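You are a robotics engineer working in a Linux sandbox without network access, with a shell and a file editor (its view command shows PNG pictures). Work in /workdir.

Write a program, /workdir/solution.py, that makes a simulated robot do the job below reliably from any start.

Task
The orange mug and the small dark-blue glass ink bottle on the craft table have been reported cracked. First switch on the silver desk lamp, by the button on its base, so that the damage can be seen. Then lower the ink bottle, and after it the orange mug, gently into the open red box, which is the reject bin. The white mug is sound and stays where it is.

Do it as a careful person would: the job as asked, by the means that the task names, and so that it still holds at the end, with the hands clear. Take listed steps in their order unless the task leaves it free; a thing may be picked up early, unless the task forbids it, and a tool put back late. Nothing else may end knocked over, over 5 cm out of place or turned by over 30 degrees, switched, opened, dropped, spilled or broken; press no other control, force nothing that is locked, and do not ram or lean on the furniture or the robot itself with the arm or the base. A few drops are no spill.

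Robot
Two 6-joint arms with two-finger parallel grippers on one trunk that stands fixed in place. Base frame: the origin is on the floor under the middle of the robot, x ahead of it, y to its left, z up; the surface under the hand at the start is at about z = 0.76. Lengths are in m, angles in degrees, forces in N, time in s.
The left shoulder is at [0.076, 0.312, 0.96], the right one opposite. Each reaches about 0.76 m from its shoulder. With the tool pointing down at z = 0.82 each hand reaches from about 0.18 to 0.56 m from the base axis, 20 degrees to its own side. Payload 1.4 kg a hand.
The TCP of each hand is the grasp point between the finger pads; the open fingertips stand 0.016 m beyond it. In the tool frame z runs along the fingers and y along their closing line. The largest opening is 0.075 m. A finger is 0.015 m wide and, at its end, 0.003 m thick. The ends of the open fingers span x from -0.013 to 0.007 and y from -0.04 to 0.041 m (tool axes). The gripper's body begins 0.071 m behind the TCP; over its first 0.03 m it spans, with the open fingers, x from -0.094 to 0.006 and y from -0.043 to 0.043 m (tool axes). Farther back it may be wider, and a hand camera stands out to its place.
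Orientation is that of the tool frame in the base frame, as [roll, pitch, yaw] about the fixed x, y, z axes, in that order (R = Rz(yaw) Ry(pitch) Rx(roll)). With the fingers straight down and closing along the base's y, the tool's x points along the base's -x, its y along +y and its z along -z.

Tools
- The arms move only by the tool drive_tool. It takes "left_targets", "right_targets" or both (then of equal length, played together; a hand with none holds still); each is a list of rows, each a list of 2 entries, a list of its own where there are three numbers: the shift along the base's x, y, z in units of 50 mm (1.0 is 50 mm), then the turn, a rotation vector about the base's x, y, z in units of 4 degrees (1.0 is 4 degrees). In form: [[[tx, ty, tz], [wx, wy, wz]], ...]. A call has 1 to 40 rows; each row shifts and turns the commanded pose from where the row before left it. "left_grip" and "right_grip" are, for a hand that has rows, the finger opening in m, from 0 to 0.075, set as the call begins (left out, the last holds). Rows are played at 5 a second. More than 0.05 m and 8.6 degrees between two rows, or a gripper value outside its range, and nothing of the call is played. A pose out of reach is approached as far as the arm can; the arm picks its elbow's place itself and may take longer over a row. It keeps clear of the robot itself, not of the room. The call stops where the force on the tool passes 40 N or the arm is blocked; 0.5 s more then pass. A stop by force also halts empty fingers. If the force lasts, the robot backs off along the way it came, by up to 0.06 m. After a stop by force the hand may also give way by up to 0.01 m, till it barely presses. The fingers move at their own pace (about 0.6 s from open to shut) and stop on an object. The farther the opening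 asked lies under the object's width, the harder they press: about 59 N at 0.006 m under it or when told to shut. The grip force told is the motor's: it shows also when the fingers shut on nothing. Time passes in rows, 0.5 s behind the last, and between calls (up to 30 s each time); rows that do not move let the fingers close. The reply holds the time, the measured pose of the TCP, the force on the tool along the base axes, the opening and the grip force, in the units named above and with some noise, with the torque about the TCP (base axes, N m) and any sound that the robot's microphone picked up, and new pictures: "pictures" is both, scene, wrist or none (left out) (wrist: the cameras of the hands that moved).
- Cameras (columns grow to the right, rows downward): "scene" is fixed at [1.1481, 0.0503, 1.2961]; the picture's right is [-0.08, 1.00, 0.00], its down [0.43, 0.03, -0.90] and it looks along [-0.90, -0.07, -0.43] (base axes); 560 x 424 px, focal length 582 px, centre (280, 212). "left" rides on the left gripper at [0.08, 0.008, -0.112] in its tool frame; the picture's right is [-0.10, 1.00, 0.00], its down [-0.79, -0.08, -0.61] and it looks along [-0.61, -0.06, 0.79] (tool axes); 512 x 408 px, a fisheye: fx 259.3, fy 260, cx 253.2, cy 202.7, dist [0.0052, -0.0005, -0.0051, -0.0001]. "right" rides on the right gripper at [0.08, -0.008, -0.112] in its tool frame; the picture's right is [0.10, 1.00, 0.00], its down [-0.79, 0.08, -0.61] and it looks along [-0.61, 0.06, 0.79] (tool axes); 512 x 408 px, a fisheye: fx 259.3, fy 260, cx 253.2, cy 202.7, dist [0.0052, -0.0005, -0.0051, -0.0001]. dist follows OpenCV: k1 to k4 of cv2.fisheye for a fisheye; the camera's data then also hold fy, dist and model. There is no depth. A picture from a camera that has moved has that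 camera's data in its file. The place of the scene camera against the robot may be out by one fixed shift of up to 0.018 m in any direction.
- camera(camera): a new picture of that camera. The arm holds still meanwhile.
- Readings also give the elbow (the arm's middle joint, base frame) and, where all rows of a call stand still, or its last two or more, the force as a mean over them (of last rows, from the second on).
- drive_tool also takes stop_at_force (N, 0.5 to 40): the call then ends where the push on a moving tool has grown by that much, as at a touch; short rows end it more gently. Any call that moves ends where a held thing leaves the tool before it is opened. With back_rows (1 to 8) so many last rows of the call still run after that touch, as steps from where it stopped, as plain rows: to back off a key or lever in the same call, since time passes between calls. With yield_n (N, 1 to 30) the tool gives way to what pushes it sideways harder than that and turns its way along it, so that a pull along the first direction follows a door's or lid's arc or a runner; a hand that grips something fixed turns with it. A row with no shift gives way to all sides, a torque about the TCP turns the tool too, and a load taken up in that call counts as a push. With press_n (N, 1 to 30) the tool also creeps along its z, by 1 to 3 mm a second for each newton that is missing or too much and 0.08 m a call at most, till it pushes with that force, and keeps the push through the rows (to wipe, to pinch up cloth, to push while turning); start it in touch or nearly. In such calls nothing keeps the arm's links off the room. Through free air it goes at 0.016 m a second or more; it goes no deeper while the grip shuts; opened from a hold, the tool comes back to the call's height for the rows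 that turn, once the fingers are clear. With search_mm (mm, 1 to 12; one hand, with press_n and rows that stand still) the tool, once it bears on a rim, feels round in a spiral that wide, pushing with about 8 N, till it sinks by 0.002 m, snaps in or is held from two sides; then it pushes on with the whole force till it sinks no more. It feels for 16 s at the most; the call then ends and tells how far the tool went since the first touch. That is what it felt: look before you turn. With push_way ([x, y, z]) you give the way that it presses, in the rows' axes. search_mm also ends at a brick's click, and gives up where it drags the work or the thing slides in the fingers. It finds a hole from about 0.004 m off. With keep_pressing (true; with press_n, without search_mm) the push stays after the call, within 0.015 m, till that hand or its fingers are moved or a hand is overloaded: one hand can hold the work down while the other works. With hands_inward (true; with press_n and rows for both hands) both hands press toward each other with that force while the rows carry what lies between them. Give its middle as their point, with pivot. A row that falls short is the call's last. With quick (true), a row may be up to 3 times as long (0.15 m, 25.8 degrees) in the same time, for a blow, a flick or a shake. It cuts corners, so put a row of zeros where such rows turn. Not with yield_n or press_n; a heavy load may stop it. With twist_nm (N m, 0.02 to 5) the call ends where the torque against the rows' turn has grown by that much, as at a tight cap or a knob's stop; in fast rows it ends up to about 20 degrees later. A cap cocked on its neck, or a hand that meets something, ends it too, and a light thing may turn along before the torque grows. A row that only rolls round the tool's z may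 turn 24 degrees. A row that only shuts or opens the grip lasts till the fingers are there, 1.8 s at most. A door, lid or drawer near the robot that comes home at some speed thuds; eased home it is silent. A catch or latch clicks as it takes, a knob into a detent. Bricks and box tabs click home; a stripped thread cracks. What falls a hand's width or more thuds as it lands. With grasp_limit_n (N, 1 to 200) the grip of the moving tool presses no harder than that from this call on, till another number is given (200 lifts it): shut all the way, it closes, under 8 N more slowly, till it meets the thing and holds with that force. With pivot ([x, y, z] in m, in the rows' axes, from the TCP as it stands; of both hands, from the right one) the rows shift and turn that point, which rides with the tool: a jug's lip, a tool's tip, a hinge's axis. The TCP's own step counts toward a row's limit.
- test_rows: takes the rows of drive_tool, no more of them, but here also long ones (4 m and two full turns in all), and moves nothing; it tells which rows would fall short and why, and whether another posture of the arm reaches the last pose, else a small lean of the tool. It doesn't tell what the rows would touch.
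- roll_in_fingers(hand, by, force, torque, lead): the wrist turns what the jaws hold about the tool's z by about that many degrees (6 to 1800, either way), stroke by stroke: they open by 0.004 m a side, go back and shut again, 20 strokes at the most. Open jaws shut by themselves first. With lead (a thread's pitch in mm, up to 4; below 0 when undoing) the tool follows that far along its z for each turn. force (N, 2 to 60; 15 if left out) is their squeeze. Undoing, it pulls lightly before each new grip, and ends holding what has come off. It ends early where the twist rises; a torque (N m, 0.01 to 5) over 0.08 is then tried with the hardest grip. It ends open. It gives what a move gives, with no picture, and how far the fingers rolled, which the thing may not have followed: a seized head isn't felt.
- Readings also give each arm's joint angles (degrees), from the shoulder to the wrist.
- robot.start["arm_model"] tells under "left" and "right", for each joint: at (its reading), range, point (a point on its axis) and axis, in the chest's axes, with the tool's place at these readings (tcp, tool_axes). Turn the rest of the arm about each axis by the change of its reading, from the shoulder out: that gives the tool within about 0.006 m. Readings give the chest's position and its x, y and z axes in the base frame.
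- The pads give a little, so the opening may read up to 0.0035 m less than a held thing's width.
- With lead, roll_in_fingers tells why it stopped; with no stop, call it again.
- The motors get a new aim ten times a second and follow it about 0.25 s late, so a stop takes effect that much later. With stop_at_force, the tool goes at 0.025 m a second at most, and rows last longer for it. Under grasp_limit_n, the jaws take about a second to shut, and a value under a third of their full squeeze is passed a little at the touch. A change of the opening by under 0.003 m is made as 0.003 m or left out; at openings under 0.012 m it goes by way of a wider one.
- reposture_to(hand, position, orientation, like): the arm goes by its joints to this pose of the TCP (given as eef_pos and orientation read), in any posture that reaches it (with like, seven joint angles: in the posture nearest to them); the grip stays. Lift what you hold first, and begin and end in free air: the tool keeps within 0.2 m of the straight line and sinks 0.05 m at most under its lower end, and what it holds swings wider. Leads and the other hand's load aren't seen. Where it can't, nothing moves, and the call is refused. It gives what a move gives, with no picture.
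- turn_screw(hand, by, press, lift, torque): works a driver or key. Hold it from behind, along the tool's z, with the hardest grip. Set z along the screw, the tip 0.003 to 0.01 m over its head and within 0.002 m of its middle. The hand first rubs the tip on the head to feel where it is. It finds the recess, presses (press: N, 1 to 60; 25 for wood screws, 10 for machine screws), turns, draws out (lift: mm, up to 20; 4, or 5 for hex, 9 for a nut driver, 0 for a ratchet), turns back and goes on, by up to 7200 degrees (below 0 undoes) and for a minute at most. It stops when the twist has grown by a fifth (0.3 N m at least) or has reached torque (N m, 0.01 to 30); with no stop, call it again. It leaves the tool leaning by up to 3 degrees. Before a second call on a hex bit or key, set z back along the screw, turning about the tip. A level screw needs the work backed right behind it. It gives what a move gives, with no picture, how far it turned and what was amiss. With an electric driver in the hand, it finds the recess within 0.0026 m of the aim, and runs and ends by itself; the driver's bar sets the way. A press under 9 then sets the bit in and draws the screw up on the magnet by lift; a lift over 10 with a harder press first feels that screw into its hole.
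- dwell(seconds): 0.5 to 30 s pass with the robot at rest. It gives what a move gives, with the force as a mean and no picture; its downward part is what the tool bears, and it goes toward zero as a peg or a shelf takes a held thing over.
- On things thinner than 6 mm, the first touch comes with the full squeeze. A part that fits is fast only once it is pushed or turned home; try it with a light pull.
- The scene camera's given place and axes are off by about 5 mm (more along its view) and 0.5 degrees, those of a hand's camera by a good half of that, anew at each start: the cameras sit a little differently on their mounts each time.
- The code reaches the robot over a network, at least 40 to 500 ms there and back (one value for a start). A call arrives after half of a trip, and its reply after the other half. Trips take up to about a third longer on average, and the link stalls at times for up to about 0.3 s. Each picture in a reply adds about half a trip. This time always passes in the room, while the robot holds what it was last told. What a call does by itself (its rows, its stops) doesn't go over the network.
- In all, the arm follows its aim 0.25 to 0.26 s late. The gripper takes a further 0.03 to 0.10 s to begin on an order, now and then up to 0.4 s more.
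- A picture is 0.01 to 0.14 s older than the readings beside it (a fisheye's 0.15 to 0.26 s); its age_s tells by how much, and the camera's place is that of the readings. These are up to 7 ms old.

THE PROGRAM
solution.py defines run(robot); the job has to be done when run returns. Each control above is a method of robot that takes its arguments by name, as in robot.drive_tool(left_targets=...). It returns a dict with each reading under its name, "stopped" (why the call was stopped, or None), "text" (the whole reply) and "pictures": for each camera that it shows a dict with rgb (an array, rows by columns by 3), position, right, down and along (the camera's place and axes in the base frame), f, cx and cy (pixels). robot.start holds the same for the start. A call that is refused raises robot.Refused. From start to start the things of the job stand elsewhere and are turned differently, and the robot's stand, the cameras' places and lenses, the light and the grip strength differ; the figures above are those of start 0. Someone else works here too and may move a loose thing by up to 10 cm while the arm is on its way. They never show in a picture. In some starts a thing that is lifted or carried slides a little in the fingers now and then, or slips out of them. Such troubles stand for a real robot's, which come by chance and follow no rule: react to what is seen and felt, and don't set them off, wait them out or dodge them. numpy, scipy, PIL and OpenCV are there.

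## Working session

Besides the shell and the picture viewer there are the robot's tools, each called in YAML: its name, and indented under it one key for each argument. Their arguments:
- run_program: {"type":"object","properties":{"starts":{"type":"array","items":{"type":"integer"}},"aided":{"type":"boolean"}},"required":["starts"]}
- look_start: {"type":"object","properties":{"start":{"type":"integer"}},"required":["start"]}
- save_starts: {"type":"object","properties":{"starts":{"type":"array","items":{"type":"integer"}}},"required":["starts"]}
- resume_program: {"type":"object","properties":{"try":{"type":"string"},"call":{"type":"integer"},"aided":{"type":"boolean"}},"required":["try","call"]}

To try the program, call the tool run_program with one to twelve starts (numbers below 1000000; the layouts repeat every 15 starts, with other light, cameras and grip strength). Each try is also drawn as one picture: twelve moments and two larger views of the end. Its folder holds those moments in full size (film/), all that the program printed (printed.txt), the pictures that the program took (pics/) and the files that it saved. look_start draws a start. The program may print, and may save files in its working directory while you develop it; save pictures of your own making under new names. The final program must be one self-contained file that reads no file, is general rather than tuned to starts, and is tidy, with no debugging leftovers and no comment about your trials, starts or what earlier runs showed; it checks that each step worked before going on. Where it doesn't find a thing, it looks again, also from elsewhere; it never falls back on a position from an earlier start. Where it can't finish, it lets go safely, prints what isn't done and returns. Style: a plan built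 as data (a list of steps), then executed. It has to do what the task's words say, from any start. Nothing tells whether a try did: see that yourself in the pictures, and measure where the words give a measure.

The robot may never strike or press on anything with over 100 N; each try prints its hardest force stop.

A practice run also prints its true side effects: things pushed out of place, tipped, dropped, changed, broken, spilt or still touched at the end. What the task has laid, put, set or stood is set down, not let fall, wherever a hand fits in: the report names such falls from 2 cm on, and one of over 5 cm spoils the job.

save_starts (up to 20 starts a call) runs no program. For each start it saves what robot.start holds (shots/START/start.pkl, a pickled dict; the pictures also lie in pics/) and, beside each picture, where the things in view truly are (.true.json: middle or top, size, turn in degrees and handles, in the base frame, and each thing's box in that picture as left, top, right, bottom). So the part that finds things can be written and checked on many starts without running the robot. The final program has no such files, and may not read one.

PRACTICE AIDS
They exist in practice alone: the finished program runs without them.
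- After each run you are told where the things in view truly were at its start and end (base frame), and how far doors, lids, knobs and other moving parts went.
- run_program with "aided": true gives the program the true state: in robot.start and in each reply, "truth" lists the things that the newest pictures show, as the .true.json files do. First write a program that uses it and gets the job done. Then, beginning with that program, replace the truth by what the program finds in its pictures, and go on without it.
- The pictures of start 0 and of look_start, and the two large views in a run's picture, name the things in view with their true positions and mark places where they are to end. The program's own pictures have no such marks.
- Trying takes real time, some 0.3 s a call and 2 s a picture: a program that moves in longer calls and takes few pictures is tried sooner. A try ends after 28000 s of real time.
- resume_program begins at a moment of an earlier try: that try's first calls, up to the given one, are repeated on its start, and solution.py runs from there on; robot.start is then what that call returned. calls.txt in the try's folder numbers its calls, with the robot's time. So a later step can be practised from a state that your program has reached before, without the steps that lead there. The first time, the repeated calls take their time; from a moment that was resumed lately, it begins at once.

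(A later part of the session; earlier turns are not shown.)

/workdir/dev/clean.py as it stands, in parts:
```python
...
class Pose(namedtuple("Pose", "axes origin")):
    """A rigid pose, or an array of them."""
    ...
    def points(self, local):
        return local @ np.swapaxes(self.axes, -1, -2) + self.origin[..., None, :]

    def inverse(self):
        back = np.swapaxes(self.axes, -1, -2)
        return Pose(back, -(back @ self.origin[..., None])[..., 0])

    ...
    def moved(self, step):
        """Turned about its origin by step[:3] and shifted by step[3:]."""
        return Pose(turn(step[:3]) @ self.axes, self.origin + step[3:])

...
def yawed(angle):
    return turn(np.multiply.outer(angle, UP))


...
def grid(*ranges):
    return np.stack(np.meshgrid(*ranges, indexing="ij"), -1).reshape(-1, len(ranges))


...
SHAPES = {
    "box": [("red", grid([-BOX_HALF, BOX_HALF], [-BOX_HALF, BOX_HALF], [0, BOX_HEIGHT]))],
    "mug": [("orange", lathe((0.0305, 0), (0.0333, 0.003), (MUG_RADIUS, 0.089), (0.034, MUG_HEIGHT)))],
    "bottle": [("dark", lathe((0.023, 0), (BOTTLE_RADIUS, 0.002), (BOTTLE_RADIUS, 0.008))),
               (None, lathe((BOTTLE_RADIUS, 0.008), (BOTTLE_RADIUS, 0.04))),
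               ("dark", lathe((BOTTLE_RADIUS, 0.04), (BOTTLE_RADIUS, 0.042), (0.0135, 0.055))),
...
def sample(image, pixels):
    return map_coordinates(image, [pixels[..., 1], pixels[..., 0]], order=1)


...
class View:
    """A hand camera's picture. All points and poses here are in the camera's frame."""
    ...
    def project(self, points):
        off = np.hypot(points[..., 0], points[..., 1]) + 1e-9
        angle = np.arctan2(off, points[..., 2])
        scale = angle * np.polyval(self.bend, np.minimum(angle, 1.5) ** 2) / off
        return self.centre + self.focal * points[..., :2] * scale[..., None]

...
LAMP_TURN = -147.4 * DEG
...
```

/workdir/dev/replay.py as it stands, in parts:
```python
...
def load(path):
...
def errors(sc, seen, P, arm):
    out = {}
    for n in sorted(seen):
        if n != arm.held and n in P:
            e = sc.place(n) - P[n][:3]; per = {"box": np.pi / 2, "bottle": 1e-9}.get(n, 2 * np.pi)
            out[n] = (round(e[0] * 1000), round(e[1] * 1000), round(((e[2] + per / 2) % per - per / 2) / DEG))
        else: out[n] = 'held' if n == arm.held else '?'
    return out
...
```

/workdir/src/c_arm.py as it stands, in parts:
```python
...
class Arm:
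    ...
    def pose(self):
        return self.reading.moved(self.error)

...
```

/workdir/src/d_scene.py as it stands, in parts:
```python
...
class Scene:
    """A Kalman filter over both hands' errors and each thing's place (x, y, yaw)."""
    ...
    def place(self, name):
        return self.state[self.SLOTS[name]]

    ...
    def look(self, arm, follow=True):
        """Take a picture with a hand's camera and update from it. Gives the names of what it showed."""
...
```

View /workdir/dev/g.png

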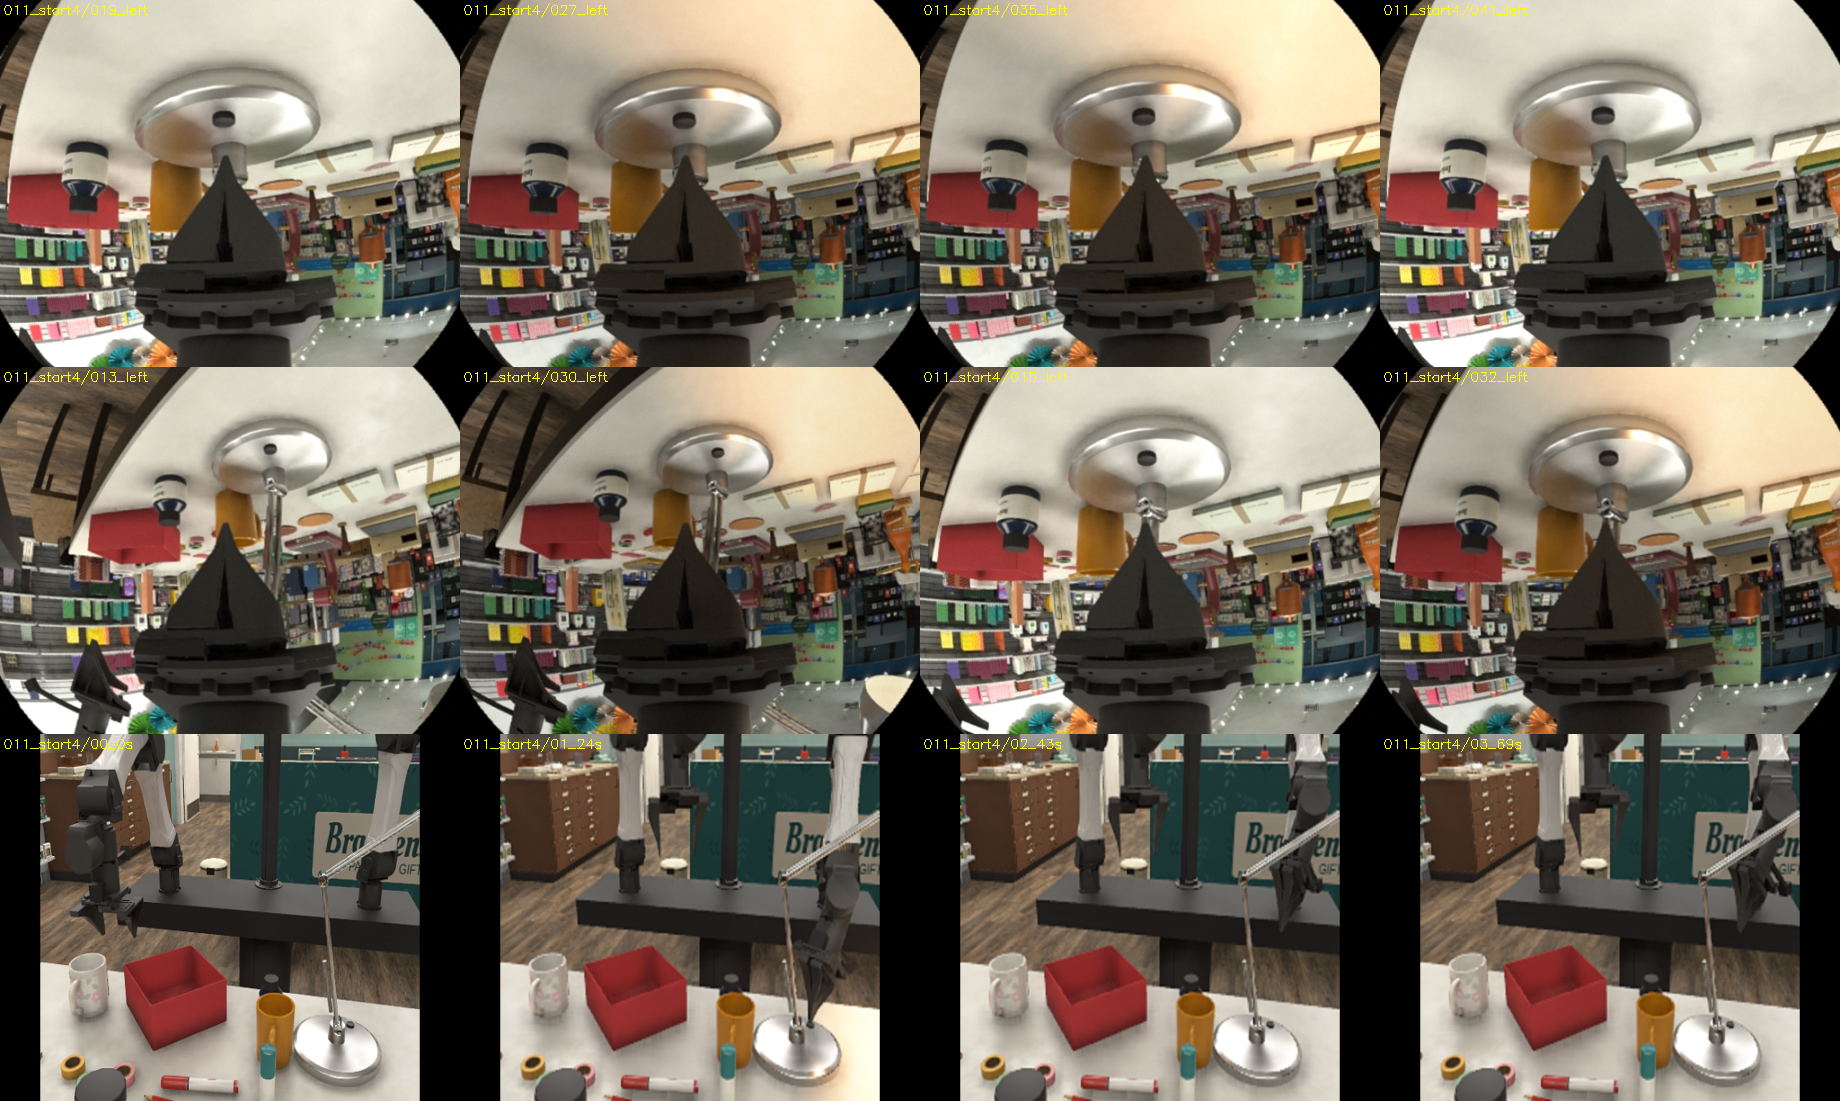

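```bash
cd /workdir/dev && cat > t_glow.py <<'E'
import sys, re, glob
from replay import *
for run in sorted(sum([glob.glob('/workdir/runs/'+a) for a in sys.argv[1:]], [])):
    clicks=[int(l.split()[0][1:]) for l in open(run+'/printed.txt') if 'heard: click' in l and l.startswith('#')]
    print(run, clicks)
    for path in sorted(glob.glob(run+'/look*.pkl')):
        k=int(path[-7:-4])
        try: sc,arm,d=load(path)
        except Exception as e: continue
        if arm.side!='left' or k>75: continue
        try: seen=sc.look(arm,**d['k'])
        except Exception as e: continue
        if 'lamp' not in seen: continue
        view,reading=arm.view()
        lamp = sc.pose("lamp") @ Pose(yawed(LAMP_TURN), np.zeros(3))
        cam=(reading.moved(arm.error) @ arm.mount).inverse()
        out=[]
        for y0 in (-0.2,-0.14,-0.08,-0.02,0.04,0.1,0.16,0.22):
            loc=grid(np.arange(-0.2,0.2,0.01),np.arange(y0,y0+0.06,0.01),[0]); loc=loc[np.hypot(loc[:,0],loc[:,1])>0.11]
            spots=lamp.points(loc); spots=spots[(spots[:,0]>0.3)&(spots[:,0]<sc.place('lamp')[0]+0.02)]
            px=view.project(cam.points(spots)); px=px[sample((~view.blind).astype(np.float32),px)>0.99].astype(int)
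            c=view.rgb[px[:,1],px[:,0]]
            out.append('%3d:%3.0f/%5.2f'%(len(c),np.median(c[:,0]),np.median(np.log((c[:,0]+1)/(c[:,2]+1)))) if len(c)>3 else ' '*13)
        print(k,'ON ' if sum(c<=k for c in clicks)%2 else 'off','%.2f'%arm.pose.origin[2],*out)
E
python3 t_glow.py '011_*' '010_*' 2>&1 | head -90
```

```text
/workdir/runs/010_start0 []
9 off 0.98 132:152/ 0.01 117:146/ 0.01  67:193/-0.00  59:196/-0.01  69:204/-0.01 118:218/-0.02 120:218/-0.02 135:207/-0.01
11 off 0.92 132:136/ 0.04 117:130/ 0.01  67:174/ 0.00  58:173/-0.01  36:178/-0.01  63:194/-0.02  46:202/-0.02              
13 off 0.97 138:132/ 0.01 121:135/ 0.01  67:176/ 0.00  59:181/-0.01  71:188/-0.01 123:200/-0.02 126:200/-0.02 139:190/-0.01
15 off 0.92 132:140/ 0.04 117:129/ 0.01  67:173/ 0.01  57:172/-0.01  34:177/-0.01  61:194/-0.01  46:201/-0.02              
17 off 0.97 138:142/ 0.01 121:145/ 0.01  67:188/-0.01  59:194/-0.01  71:201/-0.01 124:214/-0.02 126:212/-0.02 141:203/-0.01
19 off 0.92 132:143/ 0.04 117:137/ 0.01  67:181/ 0.01  58:181/-0.01  35:185/-0.01  63:203/-0.01  46:210/-0.02              
21 off 0.97 138:141/ 0.01 121:140/ 0.01  67:186/-0.01  59:190/-0.01  71:198/-0.01 124:210/-0.02 126:209/-0.02 146:199/-0.01
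23 off 0.92 132:151/ 0.04 117:143/ 0.01  67:191/ 0.01  58:191/-0.01  35:195/-0.01  63:214/-0.01  46:222/-0.02              
25 off 0.97 138:138/ 0.01 121:139/ 0.01  67:184/-0.01  59:188/-0.01  71:195/-0.01 123:207/-0.02 126:206/-0.02 142:197/-0.01
27 off 0.92 138:156/ 0.04 121:146/ 0.01  67:197/ 0.00  58:196/ 0.00  37:201/-0.01  58:220/-0.01  42:229/-0.02              
/workdir/runs/010_start3 [23]
8 off 0.97 102:158/ 0.08  87:168/ 0.08  37:196/ 0.06  29:198/ 0.06  41:204/ 0.05  93:215/ 0.05  90:219/ 0.05  97:211/ 0.06
10 off 0.92 102:156/ 0.10  87:159/ 0.08  37:185/ 0.07  29:187/ 0.06  36:194/ 0.06  73:209/ 0.05  65:212/ 0.05  33:202/ 0.06
12 off 0.97 102:146/ 0.08  87:152/ 0.08  37:180/ 0.06  29:180/ 0.06  41:188/ 0.05  97:198/ 0.05  98:199/ 0.05 111:190/ 0.06
14 off 0.92 102:150/ 0.10  87:158/ 0.08  37:180/ 0.07  29:183/ 0.06  36:188/ 0.06  75:204/ 0.05  68:206/ 0.05  32:196/ 0.06
16 off 0.86 102:158/ 0.12  87:169/ 0.08  37:192/ 0.07  29:188/ 0.07  20:196/ 0.06  52:217/ 0.05  38:211/ 0.05              
18 off 0.82 102:148/ 0.12  87:159/ 0.08  37:178/ 0.07  29:165/ 0.07  21:179/ 0.06  56:200/ 0.05  27:194/ 0.06              
/workdir/runs/011_start0 [32]
9 off 0.98 138:142/ 0.01 121:143/ 0.01  67:194/-0.01  59:195/-0.01  69:204/-0.01 113:218/-0.02 114:218/-0.02 130:207/-0.01
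11 off 0.92 132:136/ 0.04 117:129/ 0.02  67:175/ 0.01  58:174/-0.00  38:180/-0.01  64:196/-0.01  49:203/-0.02              
13 off 0.86 138:140/ 0.08 121:127/ 0.02  67:177/ 0.01  54:176/ 0.01  18:178/-0.01  37:200/-0.01  13:204/-0.01              
15 off 0.83               112:166/-0.00  79:180/ 0.00  54:136/ 0.01  61:127/ 0.09  27:151/ 0.07                            
21 off 0.96 132:139/ 0.01 120:141/ 0.01  67:187/ 0.00  59:189/-0.01  71:199/-0.01 125:212/-0.02 132:208/-0.01 150:198/-0.01
23 off 0.92 138:146/ 0.06 121:147/ 0.02  67:192/ 0.01  57:190/ 0.00  35:196/-0.01  59:213/-0.01  44:222/-0.01              
25 off 0.86 132:144/ 0.07 120:144/ 0.01  67:184/ 0.01  52:182/ 0.00  18:184/-0.01  40:208/-0.01  17:210/-0.01              
27 off 0.82 132:149/ 0.07 118:160/ 0.02  63:198/ 0.01  45:185/ 0.00  23:195/-0.01  44:226/-0.02  11:221/-0.01              
/workdir/runs/011_start1 [17, 31, 44]
8 off 0.96 102:139/ 0.13  87:125/ 0.14  37:167/ 0.11  29:171/ 0.11  41:172/ 0.10 100:179/ 0.10 108:183/ 0.10 126:178/ 0.11
10 off 0.91 102:150/ 0.15  87:137/ 0.13  37:178/ 0.11  29:180/ 0.11  40:184/ 0.11  78:193/ 0.10  66:201/ 0.10  25:195/ 0.10
12 off 0.86 102:154/ 0.15  87:141/ 0.13  37:181/ 0.11  29:177/ 0.11  16:182/ 0.11  44:201/ 0.10  23:199/ 0.10              
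14 off 0.83 108:164/ 0.16  91:149/ 0.12  37:187/ 0.11  29:177/ 0.11  22:186/ 0.11  44:208/ 0.10  12:203/ 0.10              
22 ON  0.92 108:158/ 0.15  91:143/ 0.15  37:189/ 0.13  29:195/ 0.15  38:244/ 0.27  65:254/ 0.20  52:254/ 0.15  19:255/ 0.18
24 ON  0.86 108:164/ 0.15  91:148/ 0.13  37:189/ 0.11  29:200/ 0.14  12:248/ 0.25  38:255/ 0.13  17:255/ 0.13              
27 ON  0.82 108:148/ 0.15  91:135/ 0.12  37:169/ 0.11  29:164/ 0.13  22:222/ 0.28  47:237/ 0.18  12:238/ 0.19              
36 off 0.92 108:158/ 0.14  91:137/ 0.13  37:179/ 0.11  29:182/ 0.11  35:190/ 0.11  63:200/ 0.10  51:205/ 0.10  16:200/ 0.10
38 off 0.86 108:151/ 0.15  91:136/ 0.13  37:175/ 0.11  29:173/ 0.11  17:179/ 0.11  42:196/ 0.10  22:194/ 0.10              
40 off 0.82 108:157/ 0.16  91:141/ 0.12  37:177/ 0.11  29:167/ 0.11  23:178/ 0.11  48:196/ 0.10  16:192/ 0.10              
/workdir/runs/011_start2 [17]
8 off 0.97  72:122/ 0.09  57:110/ 0.11   7:145/ 0.06                11:159/ 0.04  70:170/ 0.04  73:176/ 0.03  82:176/ 0.04
10 off 0.91  72:137/ 0.11  57:122/ 0.11   7:163/ 0.06                11:180/ 0.05  69:190/ 0.04  61:196/ 0.04  31:193/ 0.04
12 off 0.86  78:146/ 0.11  61:127/ 0.09   7:174/ 0.05                 6:188/ 0.05  36:208/ 0.03  14:204/ 0.03              
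14 off 0.82  78:142/ 0.11  61:130/ 0.09   7:172/ 0.05                 8:185/ 0.04  42:206/ 0.03  10:198/ 0.04              
/workdir/runs/011_start4 [20, 32, 44, 56, 68, 82, 97, 109, 121, 153, 165, 188, 201]
9 off 0.97 132:180/ 0.12 117:169/ 0.12  67:231/ 0.10  59:232/ 0.10  71:239/ 0.09 127:243/ 0.08 126:240/ 0.08 140:229/ 0.10
11 off 0.92 132:182/ 0.14 117:164/ 0.12  67:218/ 0.11  59:218/ 0.11  41:222/ 0.09  66:230/ 0.08  49:230/ 0.08              
13 off 0.86 132:186/ 0.15 117:163/ 0.13  65:220/ 0.11  44:219/ 0.10  16:224/ 0.10  52:233/ 0.08  35:224/ 0.08              
15 off 0.83 120:172/ 0.15 105:155/ 0.13  55:200/ 0.11  41:190/ 0.11  22:200/ 0.10  56:208/ 0.08  27:198/ 0.09              
25 ON  0.92 132:144/ 0.15 117:126/ 0.15  67:172/ 0.12  58:175/ 0.14  43:222/ 0.26  79:246/ 0.26  71:245/ 0.25  34:242/ 0.29
27 ON  0.86 132:144/ 0.17 117:127/ 0.14  64:170/ 0.11  42:176/ 0.13  15:231/ 0.29  52:253/ 0.25  36:250/ 0.27              
29 ON  0.83 120:147/ 0.17 105:130/ 0.13  55:170/ 0.11  39:168/ 0.13  20:229/ 0.29  56:254/ 0.28  26:251/ 0.30              
37 off 0.92 132:196/ 0.13 117:175/ 0.12  67:234/ 0.11  56:241/ 0.10  41:245/ 0.09  76:251/ 0.08  69:248/ 0.08  33:237/ 0.09
39 off 0.86 132:184/ 0.16 117:162/ 0.13  67:224/ 0.11  54:226/ 0.11  17:230/ 0.10  41:234/ 0.08  15:232/ 0.08              
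41 off 0.83 132:154/ 0.15 117:146/ 0.13  65:191/ 0.11  46:183/ 0.11  28:192/ 0.10  47:198/ 0.08  11:193/ 0.09              
49 ON  0.92 132:156/ 0.14 117:137/ 0.15  67:184/ 0.12  59:189/ 0.14  41:235/ 0.28  67:255/ 0.22  52:255/ 0.20              
51 ON  0.86 138:142/ 0.17 121:125/ 0.15  67:169/ 0.11  56:171/ 0.16  23:224/ 0.29  40:253/ 0.28  16:250/ 0.26              
53 ON  0.82 138:137/ 0.17 121:126/ 0.15  65:165/ 0.11  47:164/ 0.15  30:216/ 0.29  45:250/ 0.28  11:247/ 0.30              
61 off 0.92 138:169/ 0.14 121:152/ 0.13  67:203/ 0.11  58:208/ 0.11  39:211/ 0.09  61:215/ 0.08  45:217/ 0.08              
63 off 0.86 138:180/ 0.16 121:160/ 0.13  67:218/ 0.11  55:220/ 0.10  18:224/ 0.10  39:230/ 0.08  14:228/ 0.08              
65 off 0.83 138:176/ 0.16 121:163/ 0.13  64:210/ 0.11  46:203/ 0.11  28:212/ 0.10  43:221/ 0.08  10:216/ 0.08              
73 ON  0.92 138:155/ 0.15 121:132/ 0.14  67:185/ 0.12  59:185/ 0.14  43:232/ 0.28  64:255/ 0.24  46:255/ 0.21              
75 ON  0.86 138:140/ 0.17 121:120/ 0.15  67:167/ 0.11  53:172/ 0.15  18:220/ 0.28  37:249/ 0.27  13:248/ 0.27              
```

```bash
cd /workdir && sed -n 135,330p runs/011_start4/printed.txt | grep -n -B3 "not where" | cut -c1-160; python3 dev/replay.py 011_start0:15,18 011_start4:130,139 
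```

```text
25-      plan [0.452 0.231 0.8  ] heading -41 lean 40 room 22 0.0s
26-#129 t=149.8 l move<settle<home_in at [0.453 0.231 0.825] off [ 0.7 -0.1  0.4] gap 0.0 F [-3.9, 0.2, 1.0] q3 128 sag [-0.1 -0.1  0.3]  
27-#130   LOOK l err [ 3.8 -0.3 -0.9] [ 6.  0. -3.] bottle(5,-4,0) mug(6,-4,0) 0.1s
28:Trouble (switch on the desk lamp): the lamp is not where it was
--
38-      plan [0.451 0.231 0.8  ] heading -41 lean 40 room 21 0.0s
39-#138 t=162.8 l move<settle<home_in at [0.453 0.231 0.825] off [1.3 0.2 0.5] gap 0.0 F [-4.0, 1.4, 1.0] q3 127 sag [-0.1 -0.1  0.2]  
40-#139   LOOK l err [ 3.9 -0.3 -0.7] [ 5.  0. -3.] bottle(5,-4,0) mug(6,-3,0) 0.1s
41:Trouble (switch on the desk lamp): the lamp is not where it was
--
85-      plan [0.451 0.231 0.8  ] heading -41 lean 40 room 21 0.0s
86-#173 t=205.8 l move<settle<home_in at [0.453 0.231 0.825] off [ 1.7  0.4 -0. ] gap 0.0 F [-4.0, 0.3, 0.7] q3 127 sag [-0.1 -0.1  0.4]  
87-#174   LOOK l err [ 3.8 -0.3 -0.7] [ 5. -0. -3.] bottle(5,-4,0) mug(6,-3,0) 0.1s
88:Trouble (switch on the desk lamp): the lamp is not where it was
011_start0 15 {'bottle': (7, -5, 0), 'lamp': (-1, 7, -124), 'mug': (6, -6, -1)}
011_start0 18 {'bottle': (7, -5, 0), 'box': (7, -6, 0), 'mug': (2, -50, 167)}
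011_start4 130 {'bottle': (5, -4, 0), 'mug': (6, -4, 0)}
011_start4 139 {'bottle': (5, -4, 0), 'mug': (6, -3, 0)}
```

View /workdir/dev/g.png

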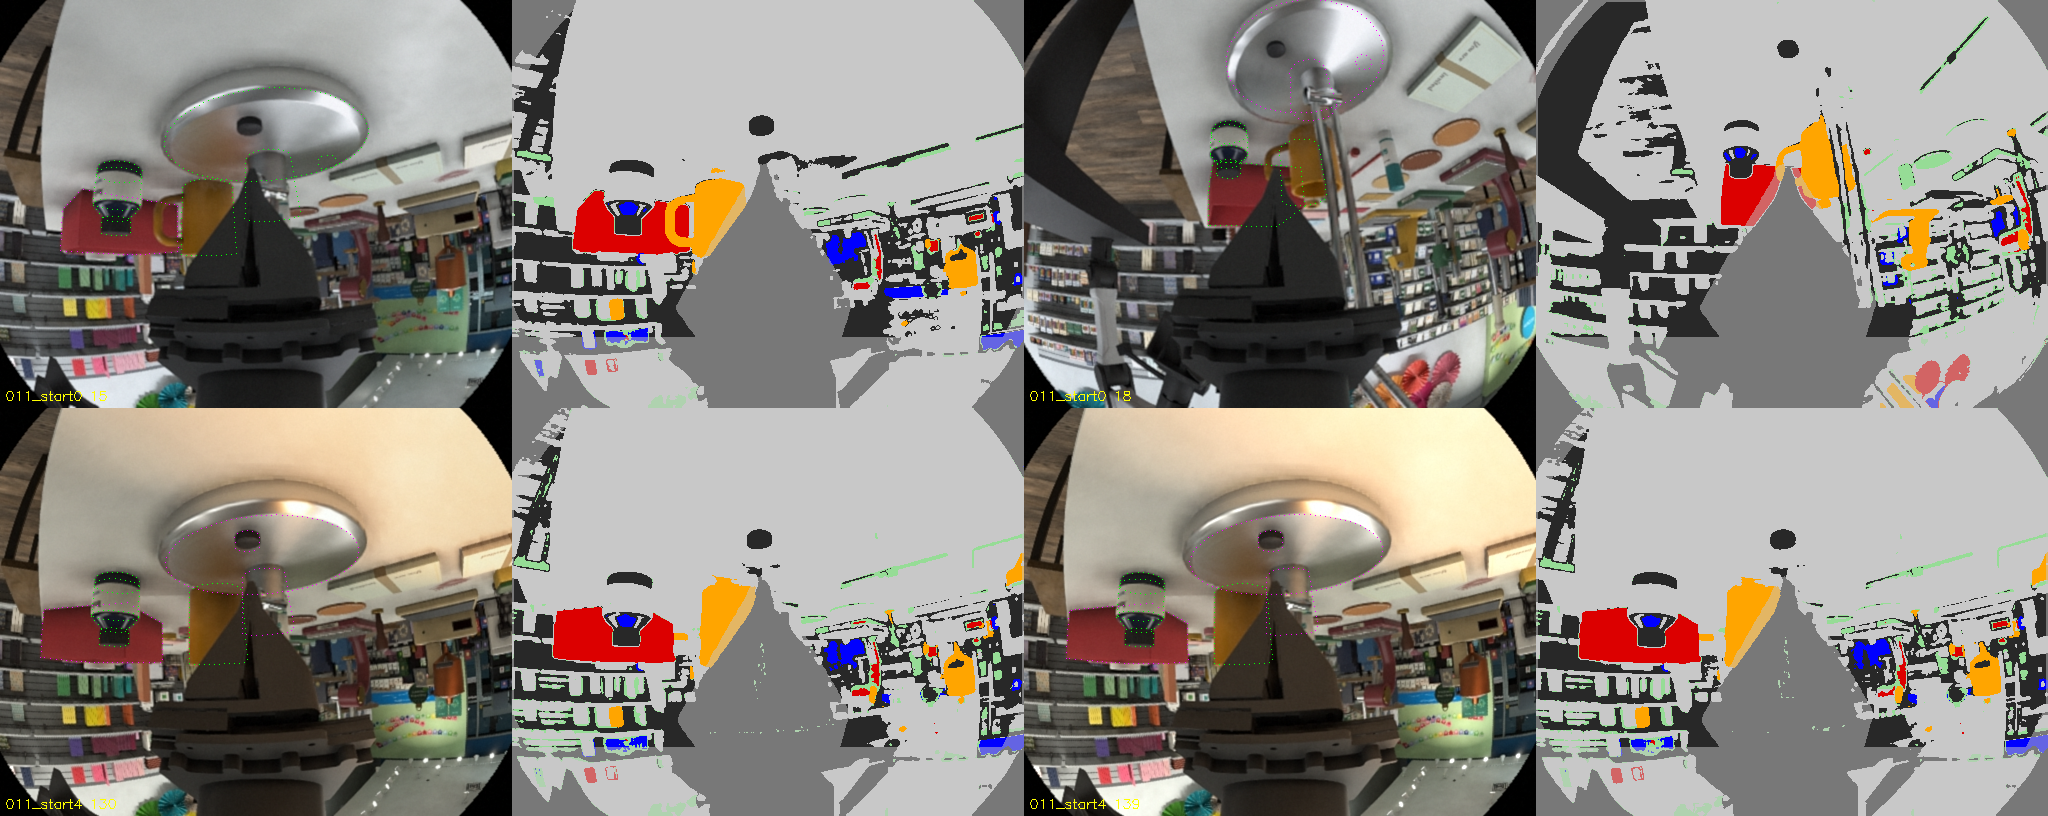

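```bash
cd /workdir && awk '/^#9[3-9] /,/^#125 /' runs/011_start0/printed.txt | sed -E 's/F \[[^]]*\]//; s/sag \[[^]]*\]//' | cut -c1-170 | head -50; ls runs/011_start0/look*; python3 dev/replay.py 011_start0:95,98,113,123
```

```text
#93 t=153.3 r move<rise<set_down at [ 0.504 -0.151  0.906] off [-1.1 -0.3 -4.4] gap 0.0235  q3 91   
#94 t=155.9 r move<travel<inspect_box at [ 0.435 -0.156  0.978] off [-0.4  0.9 -2.4] gap 0.075  q3 68   
#95   LOOK r err [ 1.6 -2.3  1. ] [ 5. -3.  5.] bottle(7,-5,0) box(6,-5,1) 0.2s
#96 t=159.4 r move<travel<inspect_box at [ 0.472 -0.143  0.98 ] off [-0.2 -0.   0.3] gap 0.075  q3 46   
#97   LOOK r err [ 1.9 -2.4  1. ] [ 5. -3.  4.] bottle(7,-5,0) box(7,-5,1) 0.2s
#98 t=164.6 r move<travel<inspect_box at [ 0.473 -0.142  0.98 ] off [ 0.4  1.1 -0.4] gap 0.075  q3 44   
#99   LOOK r err [ 2.  -2.4  0.9] [ 3. -1.  4.] bottle(7,-5,-0) box(7,-5,1) 0.2s
#100 t=166.8 r move<travel<inspect_box at [ 0.481 -0.138  0.977] off [-28.8  -8.6  -3.3] gap 0.075  q3 36   out of reach
Trouble (lower the orange mug into the red box): the right hand was stopped on its way: out of reach
#101 t=170.1 r move<travel<lookout at [ 0.23  -0.191  1.048] off [ 0.1 -1.4 -1.9] gap 0.075  q3 101   
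#102   LOOK r err [ 2.1 -2.3  1. ] [-2. -2.  4.] bottle(8,-5,0) box(7,-5,1) 0.2s
#103 t=173.0 r move<travel<lookout at [ 0.331 -0.08   1.03 ] off [ 1.1  0.3 -0.3] gap 0.075  q3 84   
#104   LOOK r err [ 2.2 -2.1  0.8] [-4. -1.  6.] bottle(8,-5,-0) box(7,-5,1) 0.2s
#105 t=175.5 r move<travel<lookout at [ 0.26 -0.07  1.05] off [ 0.3 -0.4  0.1] gap 0.075  q3 79   
#106   LOOK r err [ 2.4 -1.8  0.9] [-6. -1.  5.] bottle(7,-6,-0) box(6,-6,1) mug(8,-5,1) 0.1s
      plan [ 0.507 -0.149  0.839] heading 13 lean 20 room 19 0.0s
#107 t=179.2 r move<travel<home_in at [ 0.47  -0.162  0.929] off [ 0.2 -0.2  0.1] gap 0.0381  q3 77   
#108   LOOK r err [ 2.2 -2.5  1.1] [ 3. -4.  5.] bottle(6,-5,0) box(6,-6,1) mug(9,-5,1) 0.2s
      plan [ 0.508 -0.149  0.839] heading 13 lean 20 room 19 0.0s
#109 t=182.2 r move<settle<home_in at [ 0.508 -0.148  0.887] off [0.5 1.  2.4] gap 0.0381  q3 70   
#110   LOOK r err [ 2.  -2.5  1.3] [ 4. -5.  5.] bottle(7,-5,0) box(6,-5,1) mug(7,-6,1) 0.2s
      plan [ 0.507 -0.149  0.839] heading 13 lean 20 room 19 0.0s
#111 t=184.6 r move<descend<take at [ 0.508 -0.149  0.862] off [-0.2 -0.  -0.8] gap 0.0381  q3 74   
#112 t=186.4 r move<descend<take at [ 0.507 -0.148  0.839] off [0.4 0.7 0.2] gap 0.0381  q3 78   
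#113   LOOK r err [ 2.2 -2.7  1.3] [ 5. -5.  4.] bottle(7,-6,-0) box(6,-5,1) 0.3s
Trouble (lower the orange mug into the red box): the mug is not between the fingers
#114 t=190.0 r move<rise<recover at [ 0.509 -0.148  0.907] off [ 1.5  0.3 -2.5] gap 0.0381  q3 66   
#115 t=193.7 r move<travel<lookout at [ 0.231 -0.191  1.051] off [ 0.9 -0.7  1.2] gap 0.0381  q3 100   
#116   LOOK r err [ 2.4 -2.2  1.4] [-3. -5.  4.] bottle(7,-5,0) box(6,-5,1) mug(8,-6,1) 0.1s
      plan [ 0.507 -0.149  0.839] heading 13 lean 20 room 19 0.0s
#117 t=197.4 r move<travel<home_in at [ 0.467 -0.162  0.929] off [-2.   0.1  0.2] gap 0.0381  q3 78   
#118   LOOK r err [ 2.  -2.6  1.5] [ 2. -3.  5.] bottle(6,-5,0) box(6,-5,1) mug(8,-5,1) 0.2s
      plan [ 0.507 -0.149  0.839] heading 13 lean 20 room 19 0.1s
#119 t=200.4 r move<settle<home_in at [ 0.508 -0.149  0.884] off [ 0.9 -0.4  0.2] gap 0.0381  q3 70   
#120   LOOK r err [ 1.9 -2.6  1.5] [ 3. -2.  5.] bottle(7,-5,0) box(6,-5,1) mug(7,-6,1) 0.2s
      plan [ 0.507 -0.149  0.839] heading 13 lean 20 room 19 0.1s
#121 t=202.8 r move<descend<take at [ 0.506 -0.149  0.86 ] off [-1.  -0.3 -1.4] gap 0.0381  q3 74   
#122 t=204.7 r move<descend<take at [ 0.507 -0.149  0.84 ] off [0.6 0.1 1.1] gap 0.0381  q3 77   
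#123   LOOK r err [ 2.1 -2.7  1.4] [ 4. -3.  5.] bottle(7,-5,0) box(6,-5,1) 0.3s
Trouble (lower the orange mug into the red box): the mug is not between the fingers
#124 t=208.2 r move<rise<recover at [ 0.508 -0.149  0.907] off [-0.1  0.3 -2.7] gap 0.0381  q3 66   
#125 t=211.9 r move<travel<lookout at [ 0.232 -0.19   1.051] off [ 2.3 -0.3  0.9] gap 0.0381  q3 100   
runs/011_start0/look005.pkl
runs/011_start0/look007.pkl
runs/011_start0/look009.pkl
runs/011_start0/look011.pkl
runs/011_start0/look013.pkl
runs/011_start0/look015.pkl
runs/011_start0/look018.pkl
runs/011_start0/look021.pkl
runs/011_start0/look023.pkl
runs/011_start0/look025.pkl
runs/011_start0/look027.pkl
runs/011_start0/look039.pkl
runs/011_start0/look041.pkl
runs/011_start0/look044.pkl
runs/011_start0/look049.pkl
runs/011_start0/look051.pkl
runs/011_start0/look053.pkl
runs/011_start0/look057.pkl
runs/011_start0/look066.pkl
runs/011_start0/look068.pkl
runs/011_start0/look070.pkl
runs/011_start0/look073.pkl
runs/011_start0/look078.pkl
runs/011_start0/look080.pkl
runs/011_start0/look082.pkl
runs/011_start0/look086.pkl
runs/011_start0/look095.pkl
runs/011_start0/look097.pkl
runs/011_start0/look099.pkl
runs/011_start0/look102.pkl
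runs/011_start0/look104.pkl
runs/011_start0/look106.pkl
runs/011_start0/look108.pkl
runs/011_start0/look110.pkl
runs/011_start0/look113.pkl
runs/011_start0/look116.pkl
runs/011_start0/look118.pkl
runs/011_start0/look120.pkl
runs/011_start0/look123.pkl
runs/011_start0/look126.pkl
runs/011_start0/look128.pkl
runs/011_start0/look130.pkl
runs/011_start0/look134.pkl
runs/011_start0/look138.pkl
runs/011_start0/look140.pkl
runs/011_start0/look144.pkl
runs/011_start0/look148.pkl
runs/011_start0/look157.pkl
runs/011_start0/look159.pkl
011_start0 95 {'bottle': (7, -5, 0), 'box': (6, -5, 1)}Traceback (most recent call last):
  File "/workdir/dev/replay.py", line 43, in <module>
    path = glob.glob(f'/workdir/runs/{r}/look{int(k):03d}.pkl')[0]
           ~~~~~~~~~~~~~~~~~~~~~~~~~~~~~~~~~~~~~~~~~~~~~~~~~~~~^^^
IndexError: list index out of range
```

```bash
cd /workdir && python3 dev/replay.py 011_start0:95,97,102,104,113,123
```

```text
011_start0 95 {'bottle': (7, -5, 0), 'box': (6, -5, 1)}
011_start0 97 {'bottle': (7, -5, 0), 'box': (7, -5, 1)}
011_start0 102 {'bottle': (8, -5, 0), 'box': (7, -5, 1)}
011_start0 104 {'bottle': (8, -5, 0), 'box': (7, -5, 1)}
011_start0 113 {'bottle': (7, -6, 0), 'box': (6, -5, 1)}
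011_start0 123 {'bottle': (7, -5, 0), 'box': (6, -5, 1)}
```

View /workdir/dev/g.png

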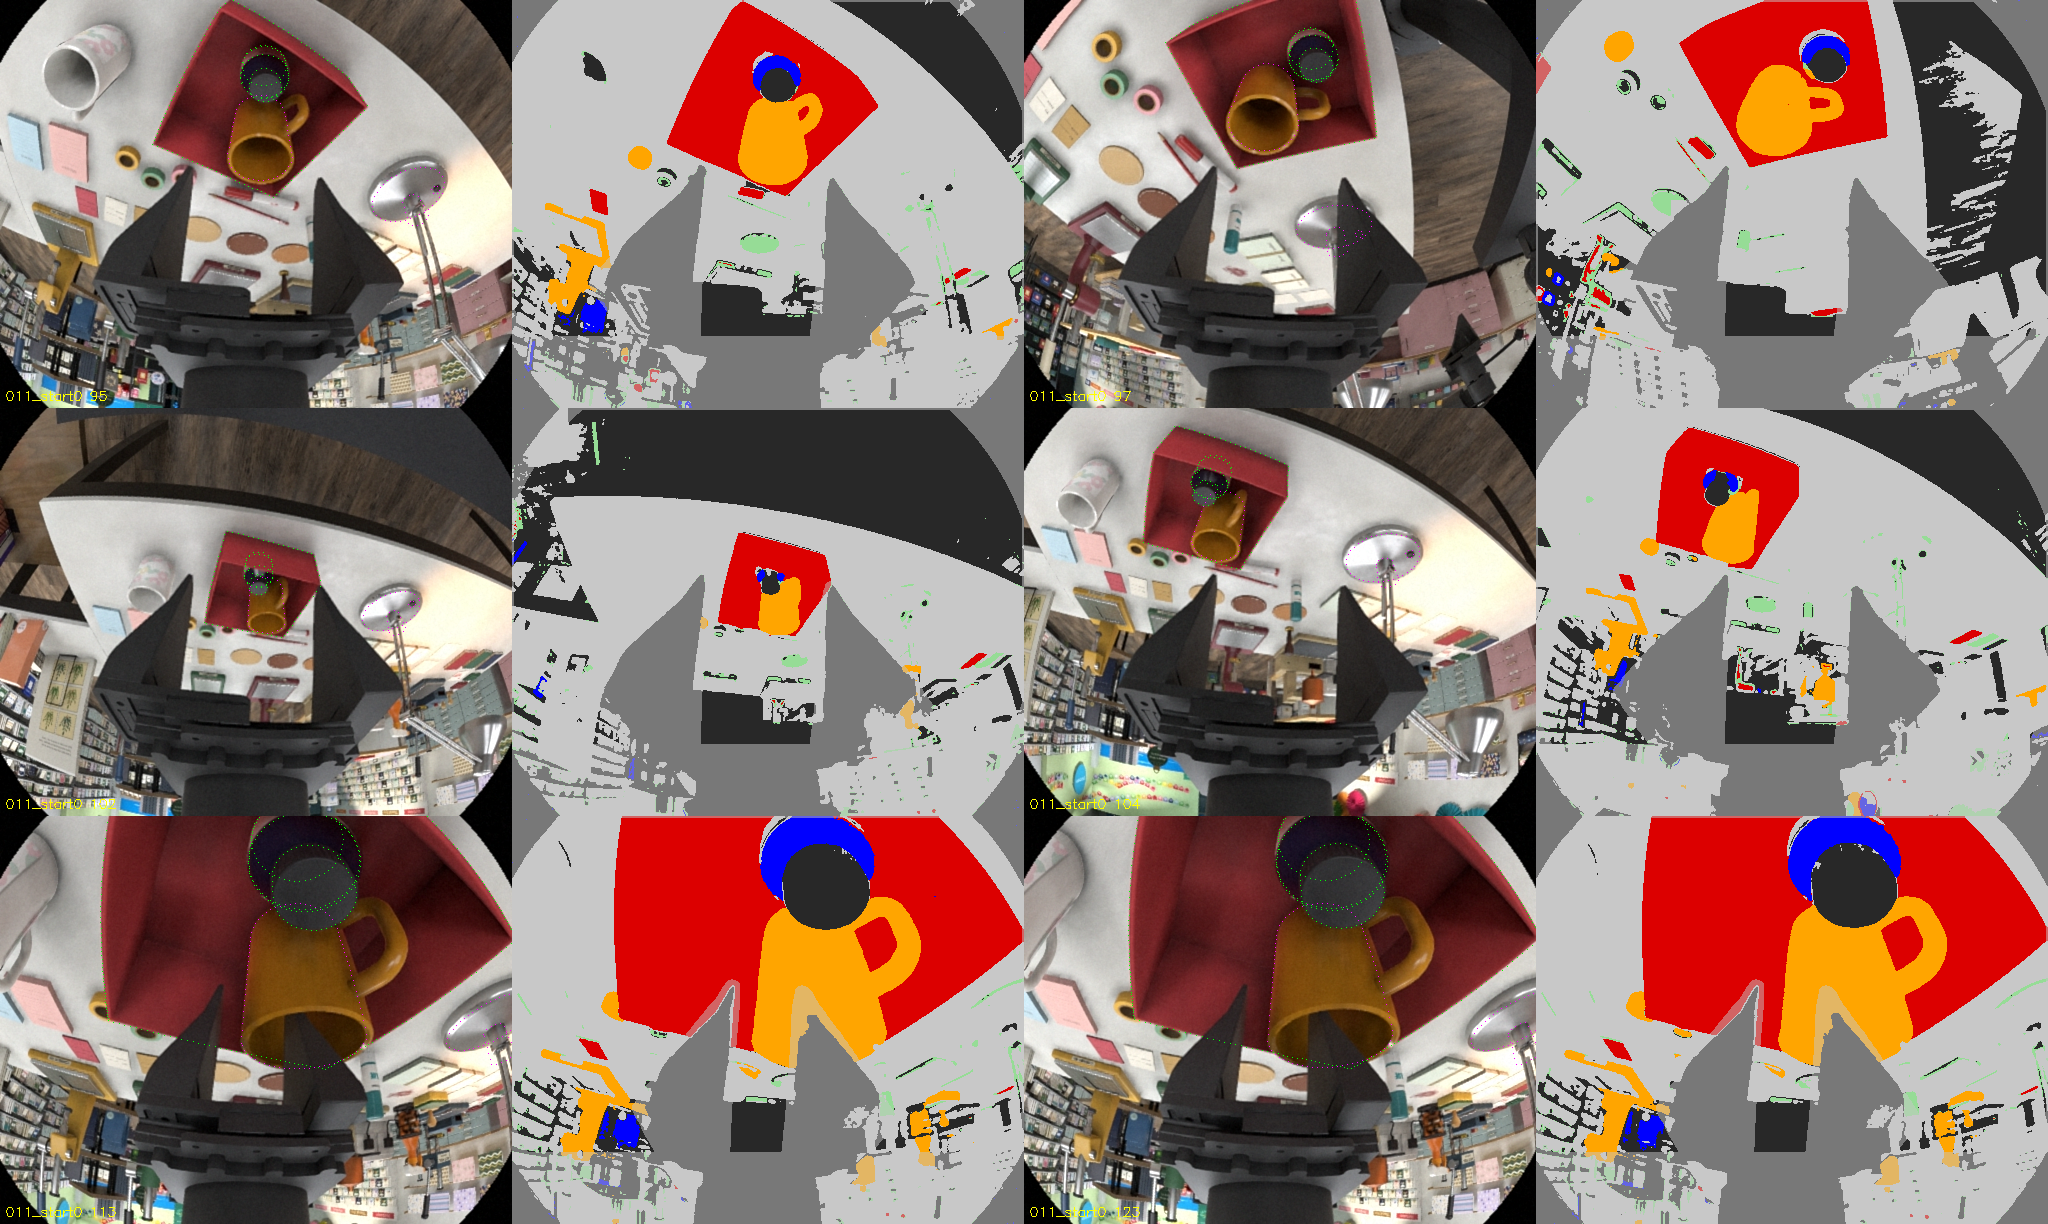

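```bash
cd /workdir/dev && cat > t_met.py <<'E'
import sys
from replay import *
_fit=View.fit; _edges=View.edges; _find=Scene.find; _fl=Scene.find_lamp; _s=Scene.search
def fit(s,*a,**k):
    r=_fit(s,*a,**k); print('   met',np.round(r[2],2), E[-len(r[2]):]); return r
E=[]
def edges(s,*a):
    r=_edges(s,*a); E.append((len(r[0]),r[3])); return r
def find(s,v,c,n,*a):
    r=_find(s,v,c,n,*a); print('   find',n,r); return r
def fl(s,*a):
    r=_fl(s,*a); print('   lamp',r); return r
def se(s,v,c,n,*a):
    r=_s(s,v,c,n,*a); print('      search',n,'%.2f'%r[0],r[1].round(3),'%.2f'%r[2]); return r
View.fit,View.edges,Scene.find,Scene.find_lamp,Scene.search=fit,edges,find,fl,se
for a in sys.argv[1:]:
    r,ks=a.split(':')
    for k in ks.split(','):
        sc,arm,d=load(glob.glob(f'/workdir/runs/{r}/look{int(k):03d}.pkl')[0]); print(r,k); seen=sc.look(arm,**d['k']); print(errors(sc,seen,d['truth'],arm))
E
python3 t_met.py 011_start0:95,113 011_start4:130,139; cat seq.py
```

```text
011_start0 95
      search box 0.95 [ 0.47  -0.144 -0.111] 0.66
   find box [ 0.46988111 -0.14384967 -0.11102212]
      search mug 0.89 [ 0.508 -0.119  2.863] 0.97
   find mug [ 0.50776139 -0.11874808  2.8630517 ]
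      search bottle 0.93 [ 0.434 -0.149 -0.076] 1.00
   find bottle [ 0.43381931 -0.1488397  -0.0764474 ]
   met [0.94 0.24 0.97] [(205, np.int64(217)), (59, np.int64(84)), (57, np.int64(58))]
   met [0.94 0.95] [(205, np.int64(218)), (56, np.int64(58))]
{'bottle': (7, -5, 0), 'box': (6, -5, 1)}
011_start0 113
      search box 0.97 [ 0.47  -0.144 -0.102] 0.60
   find box [ 0.46953645 -0.14364711 -0.10178942]
      search mug 0.93 [ 0.505 -0.12   2.862] 0.68
   find mug [ 0.50508305 -0.11955934  2.86233997]
      search bottle 0.97 [ 0.434 -0.149 -0.077] 0.99
   find bottle [ 0.43438266 -0.14945616 -0.07650491]
   met [0.91 0.39 0.79] [(211, np.int64(231)), (45, np.int64(112)), (104, np.int64(118))]
   met [0.91 0.82] [(211, np.int64(233)), (104, np.int64(117))]
{'bottle': (7, -6, 0), 'box': (6, -5, 1)}
011_start4 130
      search box 0.00 [ 0.46  -0.155  0.744] 0.71
   find box None
      search mug 0.93 [0.545 0.076 0.   ] 0.51
   find mug [0.54547125 0.07595671 0.        ]
      search bottle 0.74 [0.426 0.051 0.051] 1.00
   find bottle [0.42632076 0.05127201 0.05132808]
   lamp None
   met [0.67 0.95] [(34, np.int64(51)), (77, np.int64(78))]
{'bottle': (5, -4, 0), 'mug': (6, -4, 0)}
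011_start4 139
      search box 0.00 [ 0.461 -0.155  0.749] 0.71
   find box None
      search mug 0.92 [0.544 0.076 0.   ] 0.50
   find mug [0.54433543 0.07611965 0.        ]
      search bottle 0.74 [0.426 0.051 0.05 ] 1.00
   find bottle [0.42631872 0.05125447 0.05016975]
   lamp None
   met [0.69 0.97] [(34, np.int64(49)), (76, np.int64(76))]
{'bottle': (5, -4, 0), 'mug': (6, -3, 0)}
# replays a run's looks in sequence, carrying the handle votes; prints errors
from replay import *
import time
for r in sys.argv[1:]:
  for run in sorted(glob.glob(f'/workdir/runs/{r}')):
    votes = None; print('==', run)
    for path in sorted(glob.glob(run + '/look*.pkl')):
        sc, arm, d = load(path)
        if votes is not None: sc.handle_votes = votes
        t = time.time(); seen = sc.look(arm, **d['k']); votes = sc.handle_votes
        print(path[-7:-4], arm.side[0], arm.held or '', *[f'{k}{v}' for k, v in errors(sc, seen, d['truth'], arm).items()], '%.1f' % (time.time() - t))
```

```bash
cd /workdir/dev && cat > t_zoom.py <<'E'
import sys
from replay import *
_edges=View.edges; L=[]
def edges(s,parts,*a):
    r=_edges(s,parts,*a)
    if parts is SHAPES[sys.argv[1]]: L.append((s,r,a))
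    return r
View.edges=edges; tiles=[]
for a in sys.argv[2:]:
    r,ks=a.split(':')
    for k in ks.split(','):
        sc,arm,d=load(glob.glob(f'/workdir/runs/{r}/look{int(k):03d}.pkl')[0]); L.clear(); sc.look(arm,**d['k'])
        v,(pts,px,nm,tr),(pose,hid,reach)=L[3]; q=v.project(pose.points(pts)); c=px.mean(0).astype(int); h=int(max(np.ptp(px,axis=0))/2+15); z=600/(2*h)
        for im in (np.clip(v.rgb[...,::-1]*1.8,0,255).astype(np.uint8), (np.dstack([hid*0.5,v.masks[SHAPES[sys.argv[1]][-1][0] or 'spot'],v.masks['red']])*200).astype(np.uint8)):
            M=np.array([[z,0,-(c[0]-h)*z],[0,z,-(c[1]-h)*z]]); im=cv2.warpAffine(im,M,(600,600),flags=cv2.INTER_NEAREST)
            for p,col in ((px,(255,255,0)),(q,(255,0,255))):
                for u in p@M[:,:2].T+M[:,2]: cv2.circle(im,tuple(u.astype(int)),2,col,-1)
            tiles.append(im)
cv2.imwrite('g.png',np.vstack([np.hstack(tiles[i:i+2]) for i in range(0,len(tiles),2)]))
E
python3 t_zoom.py mug 011_start0:95,113
```

```text
(no output)
```

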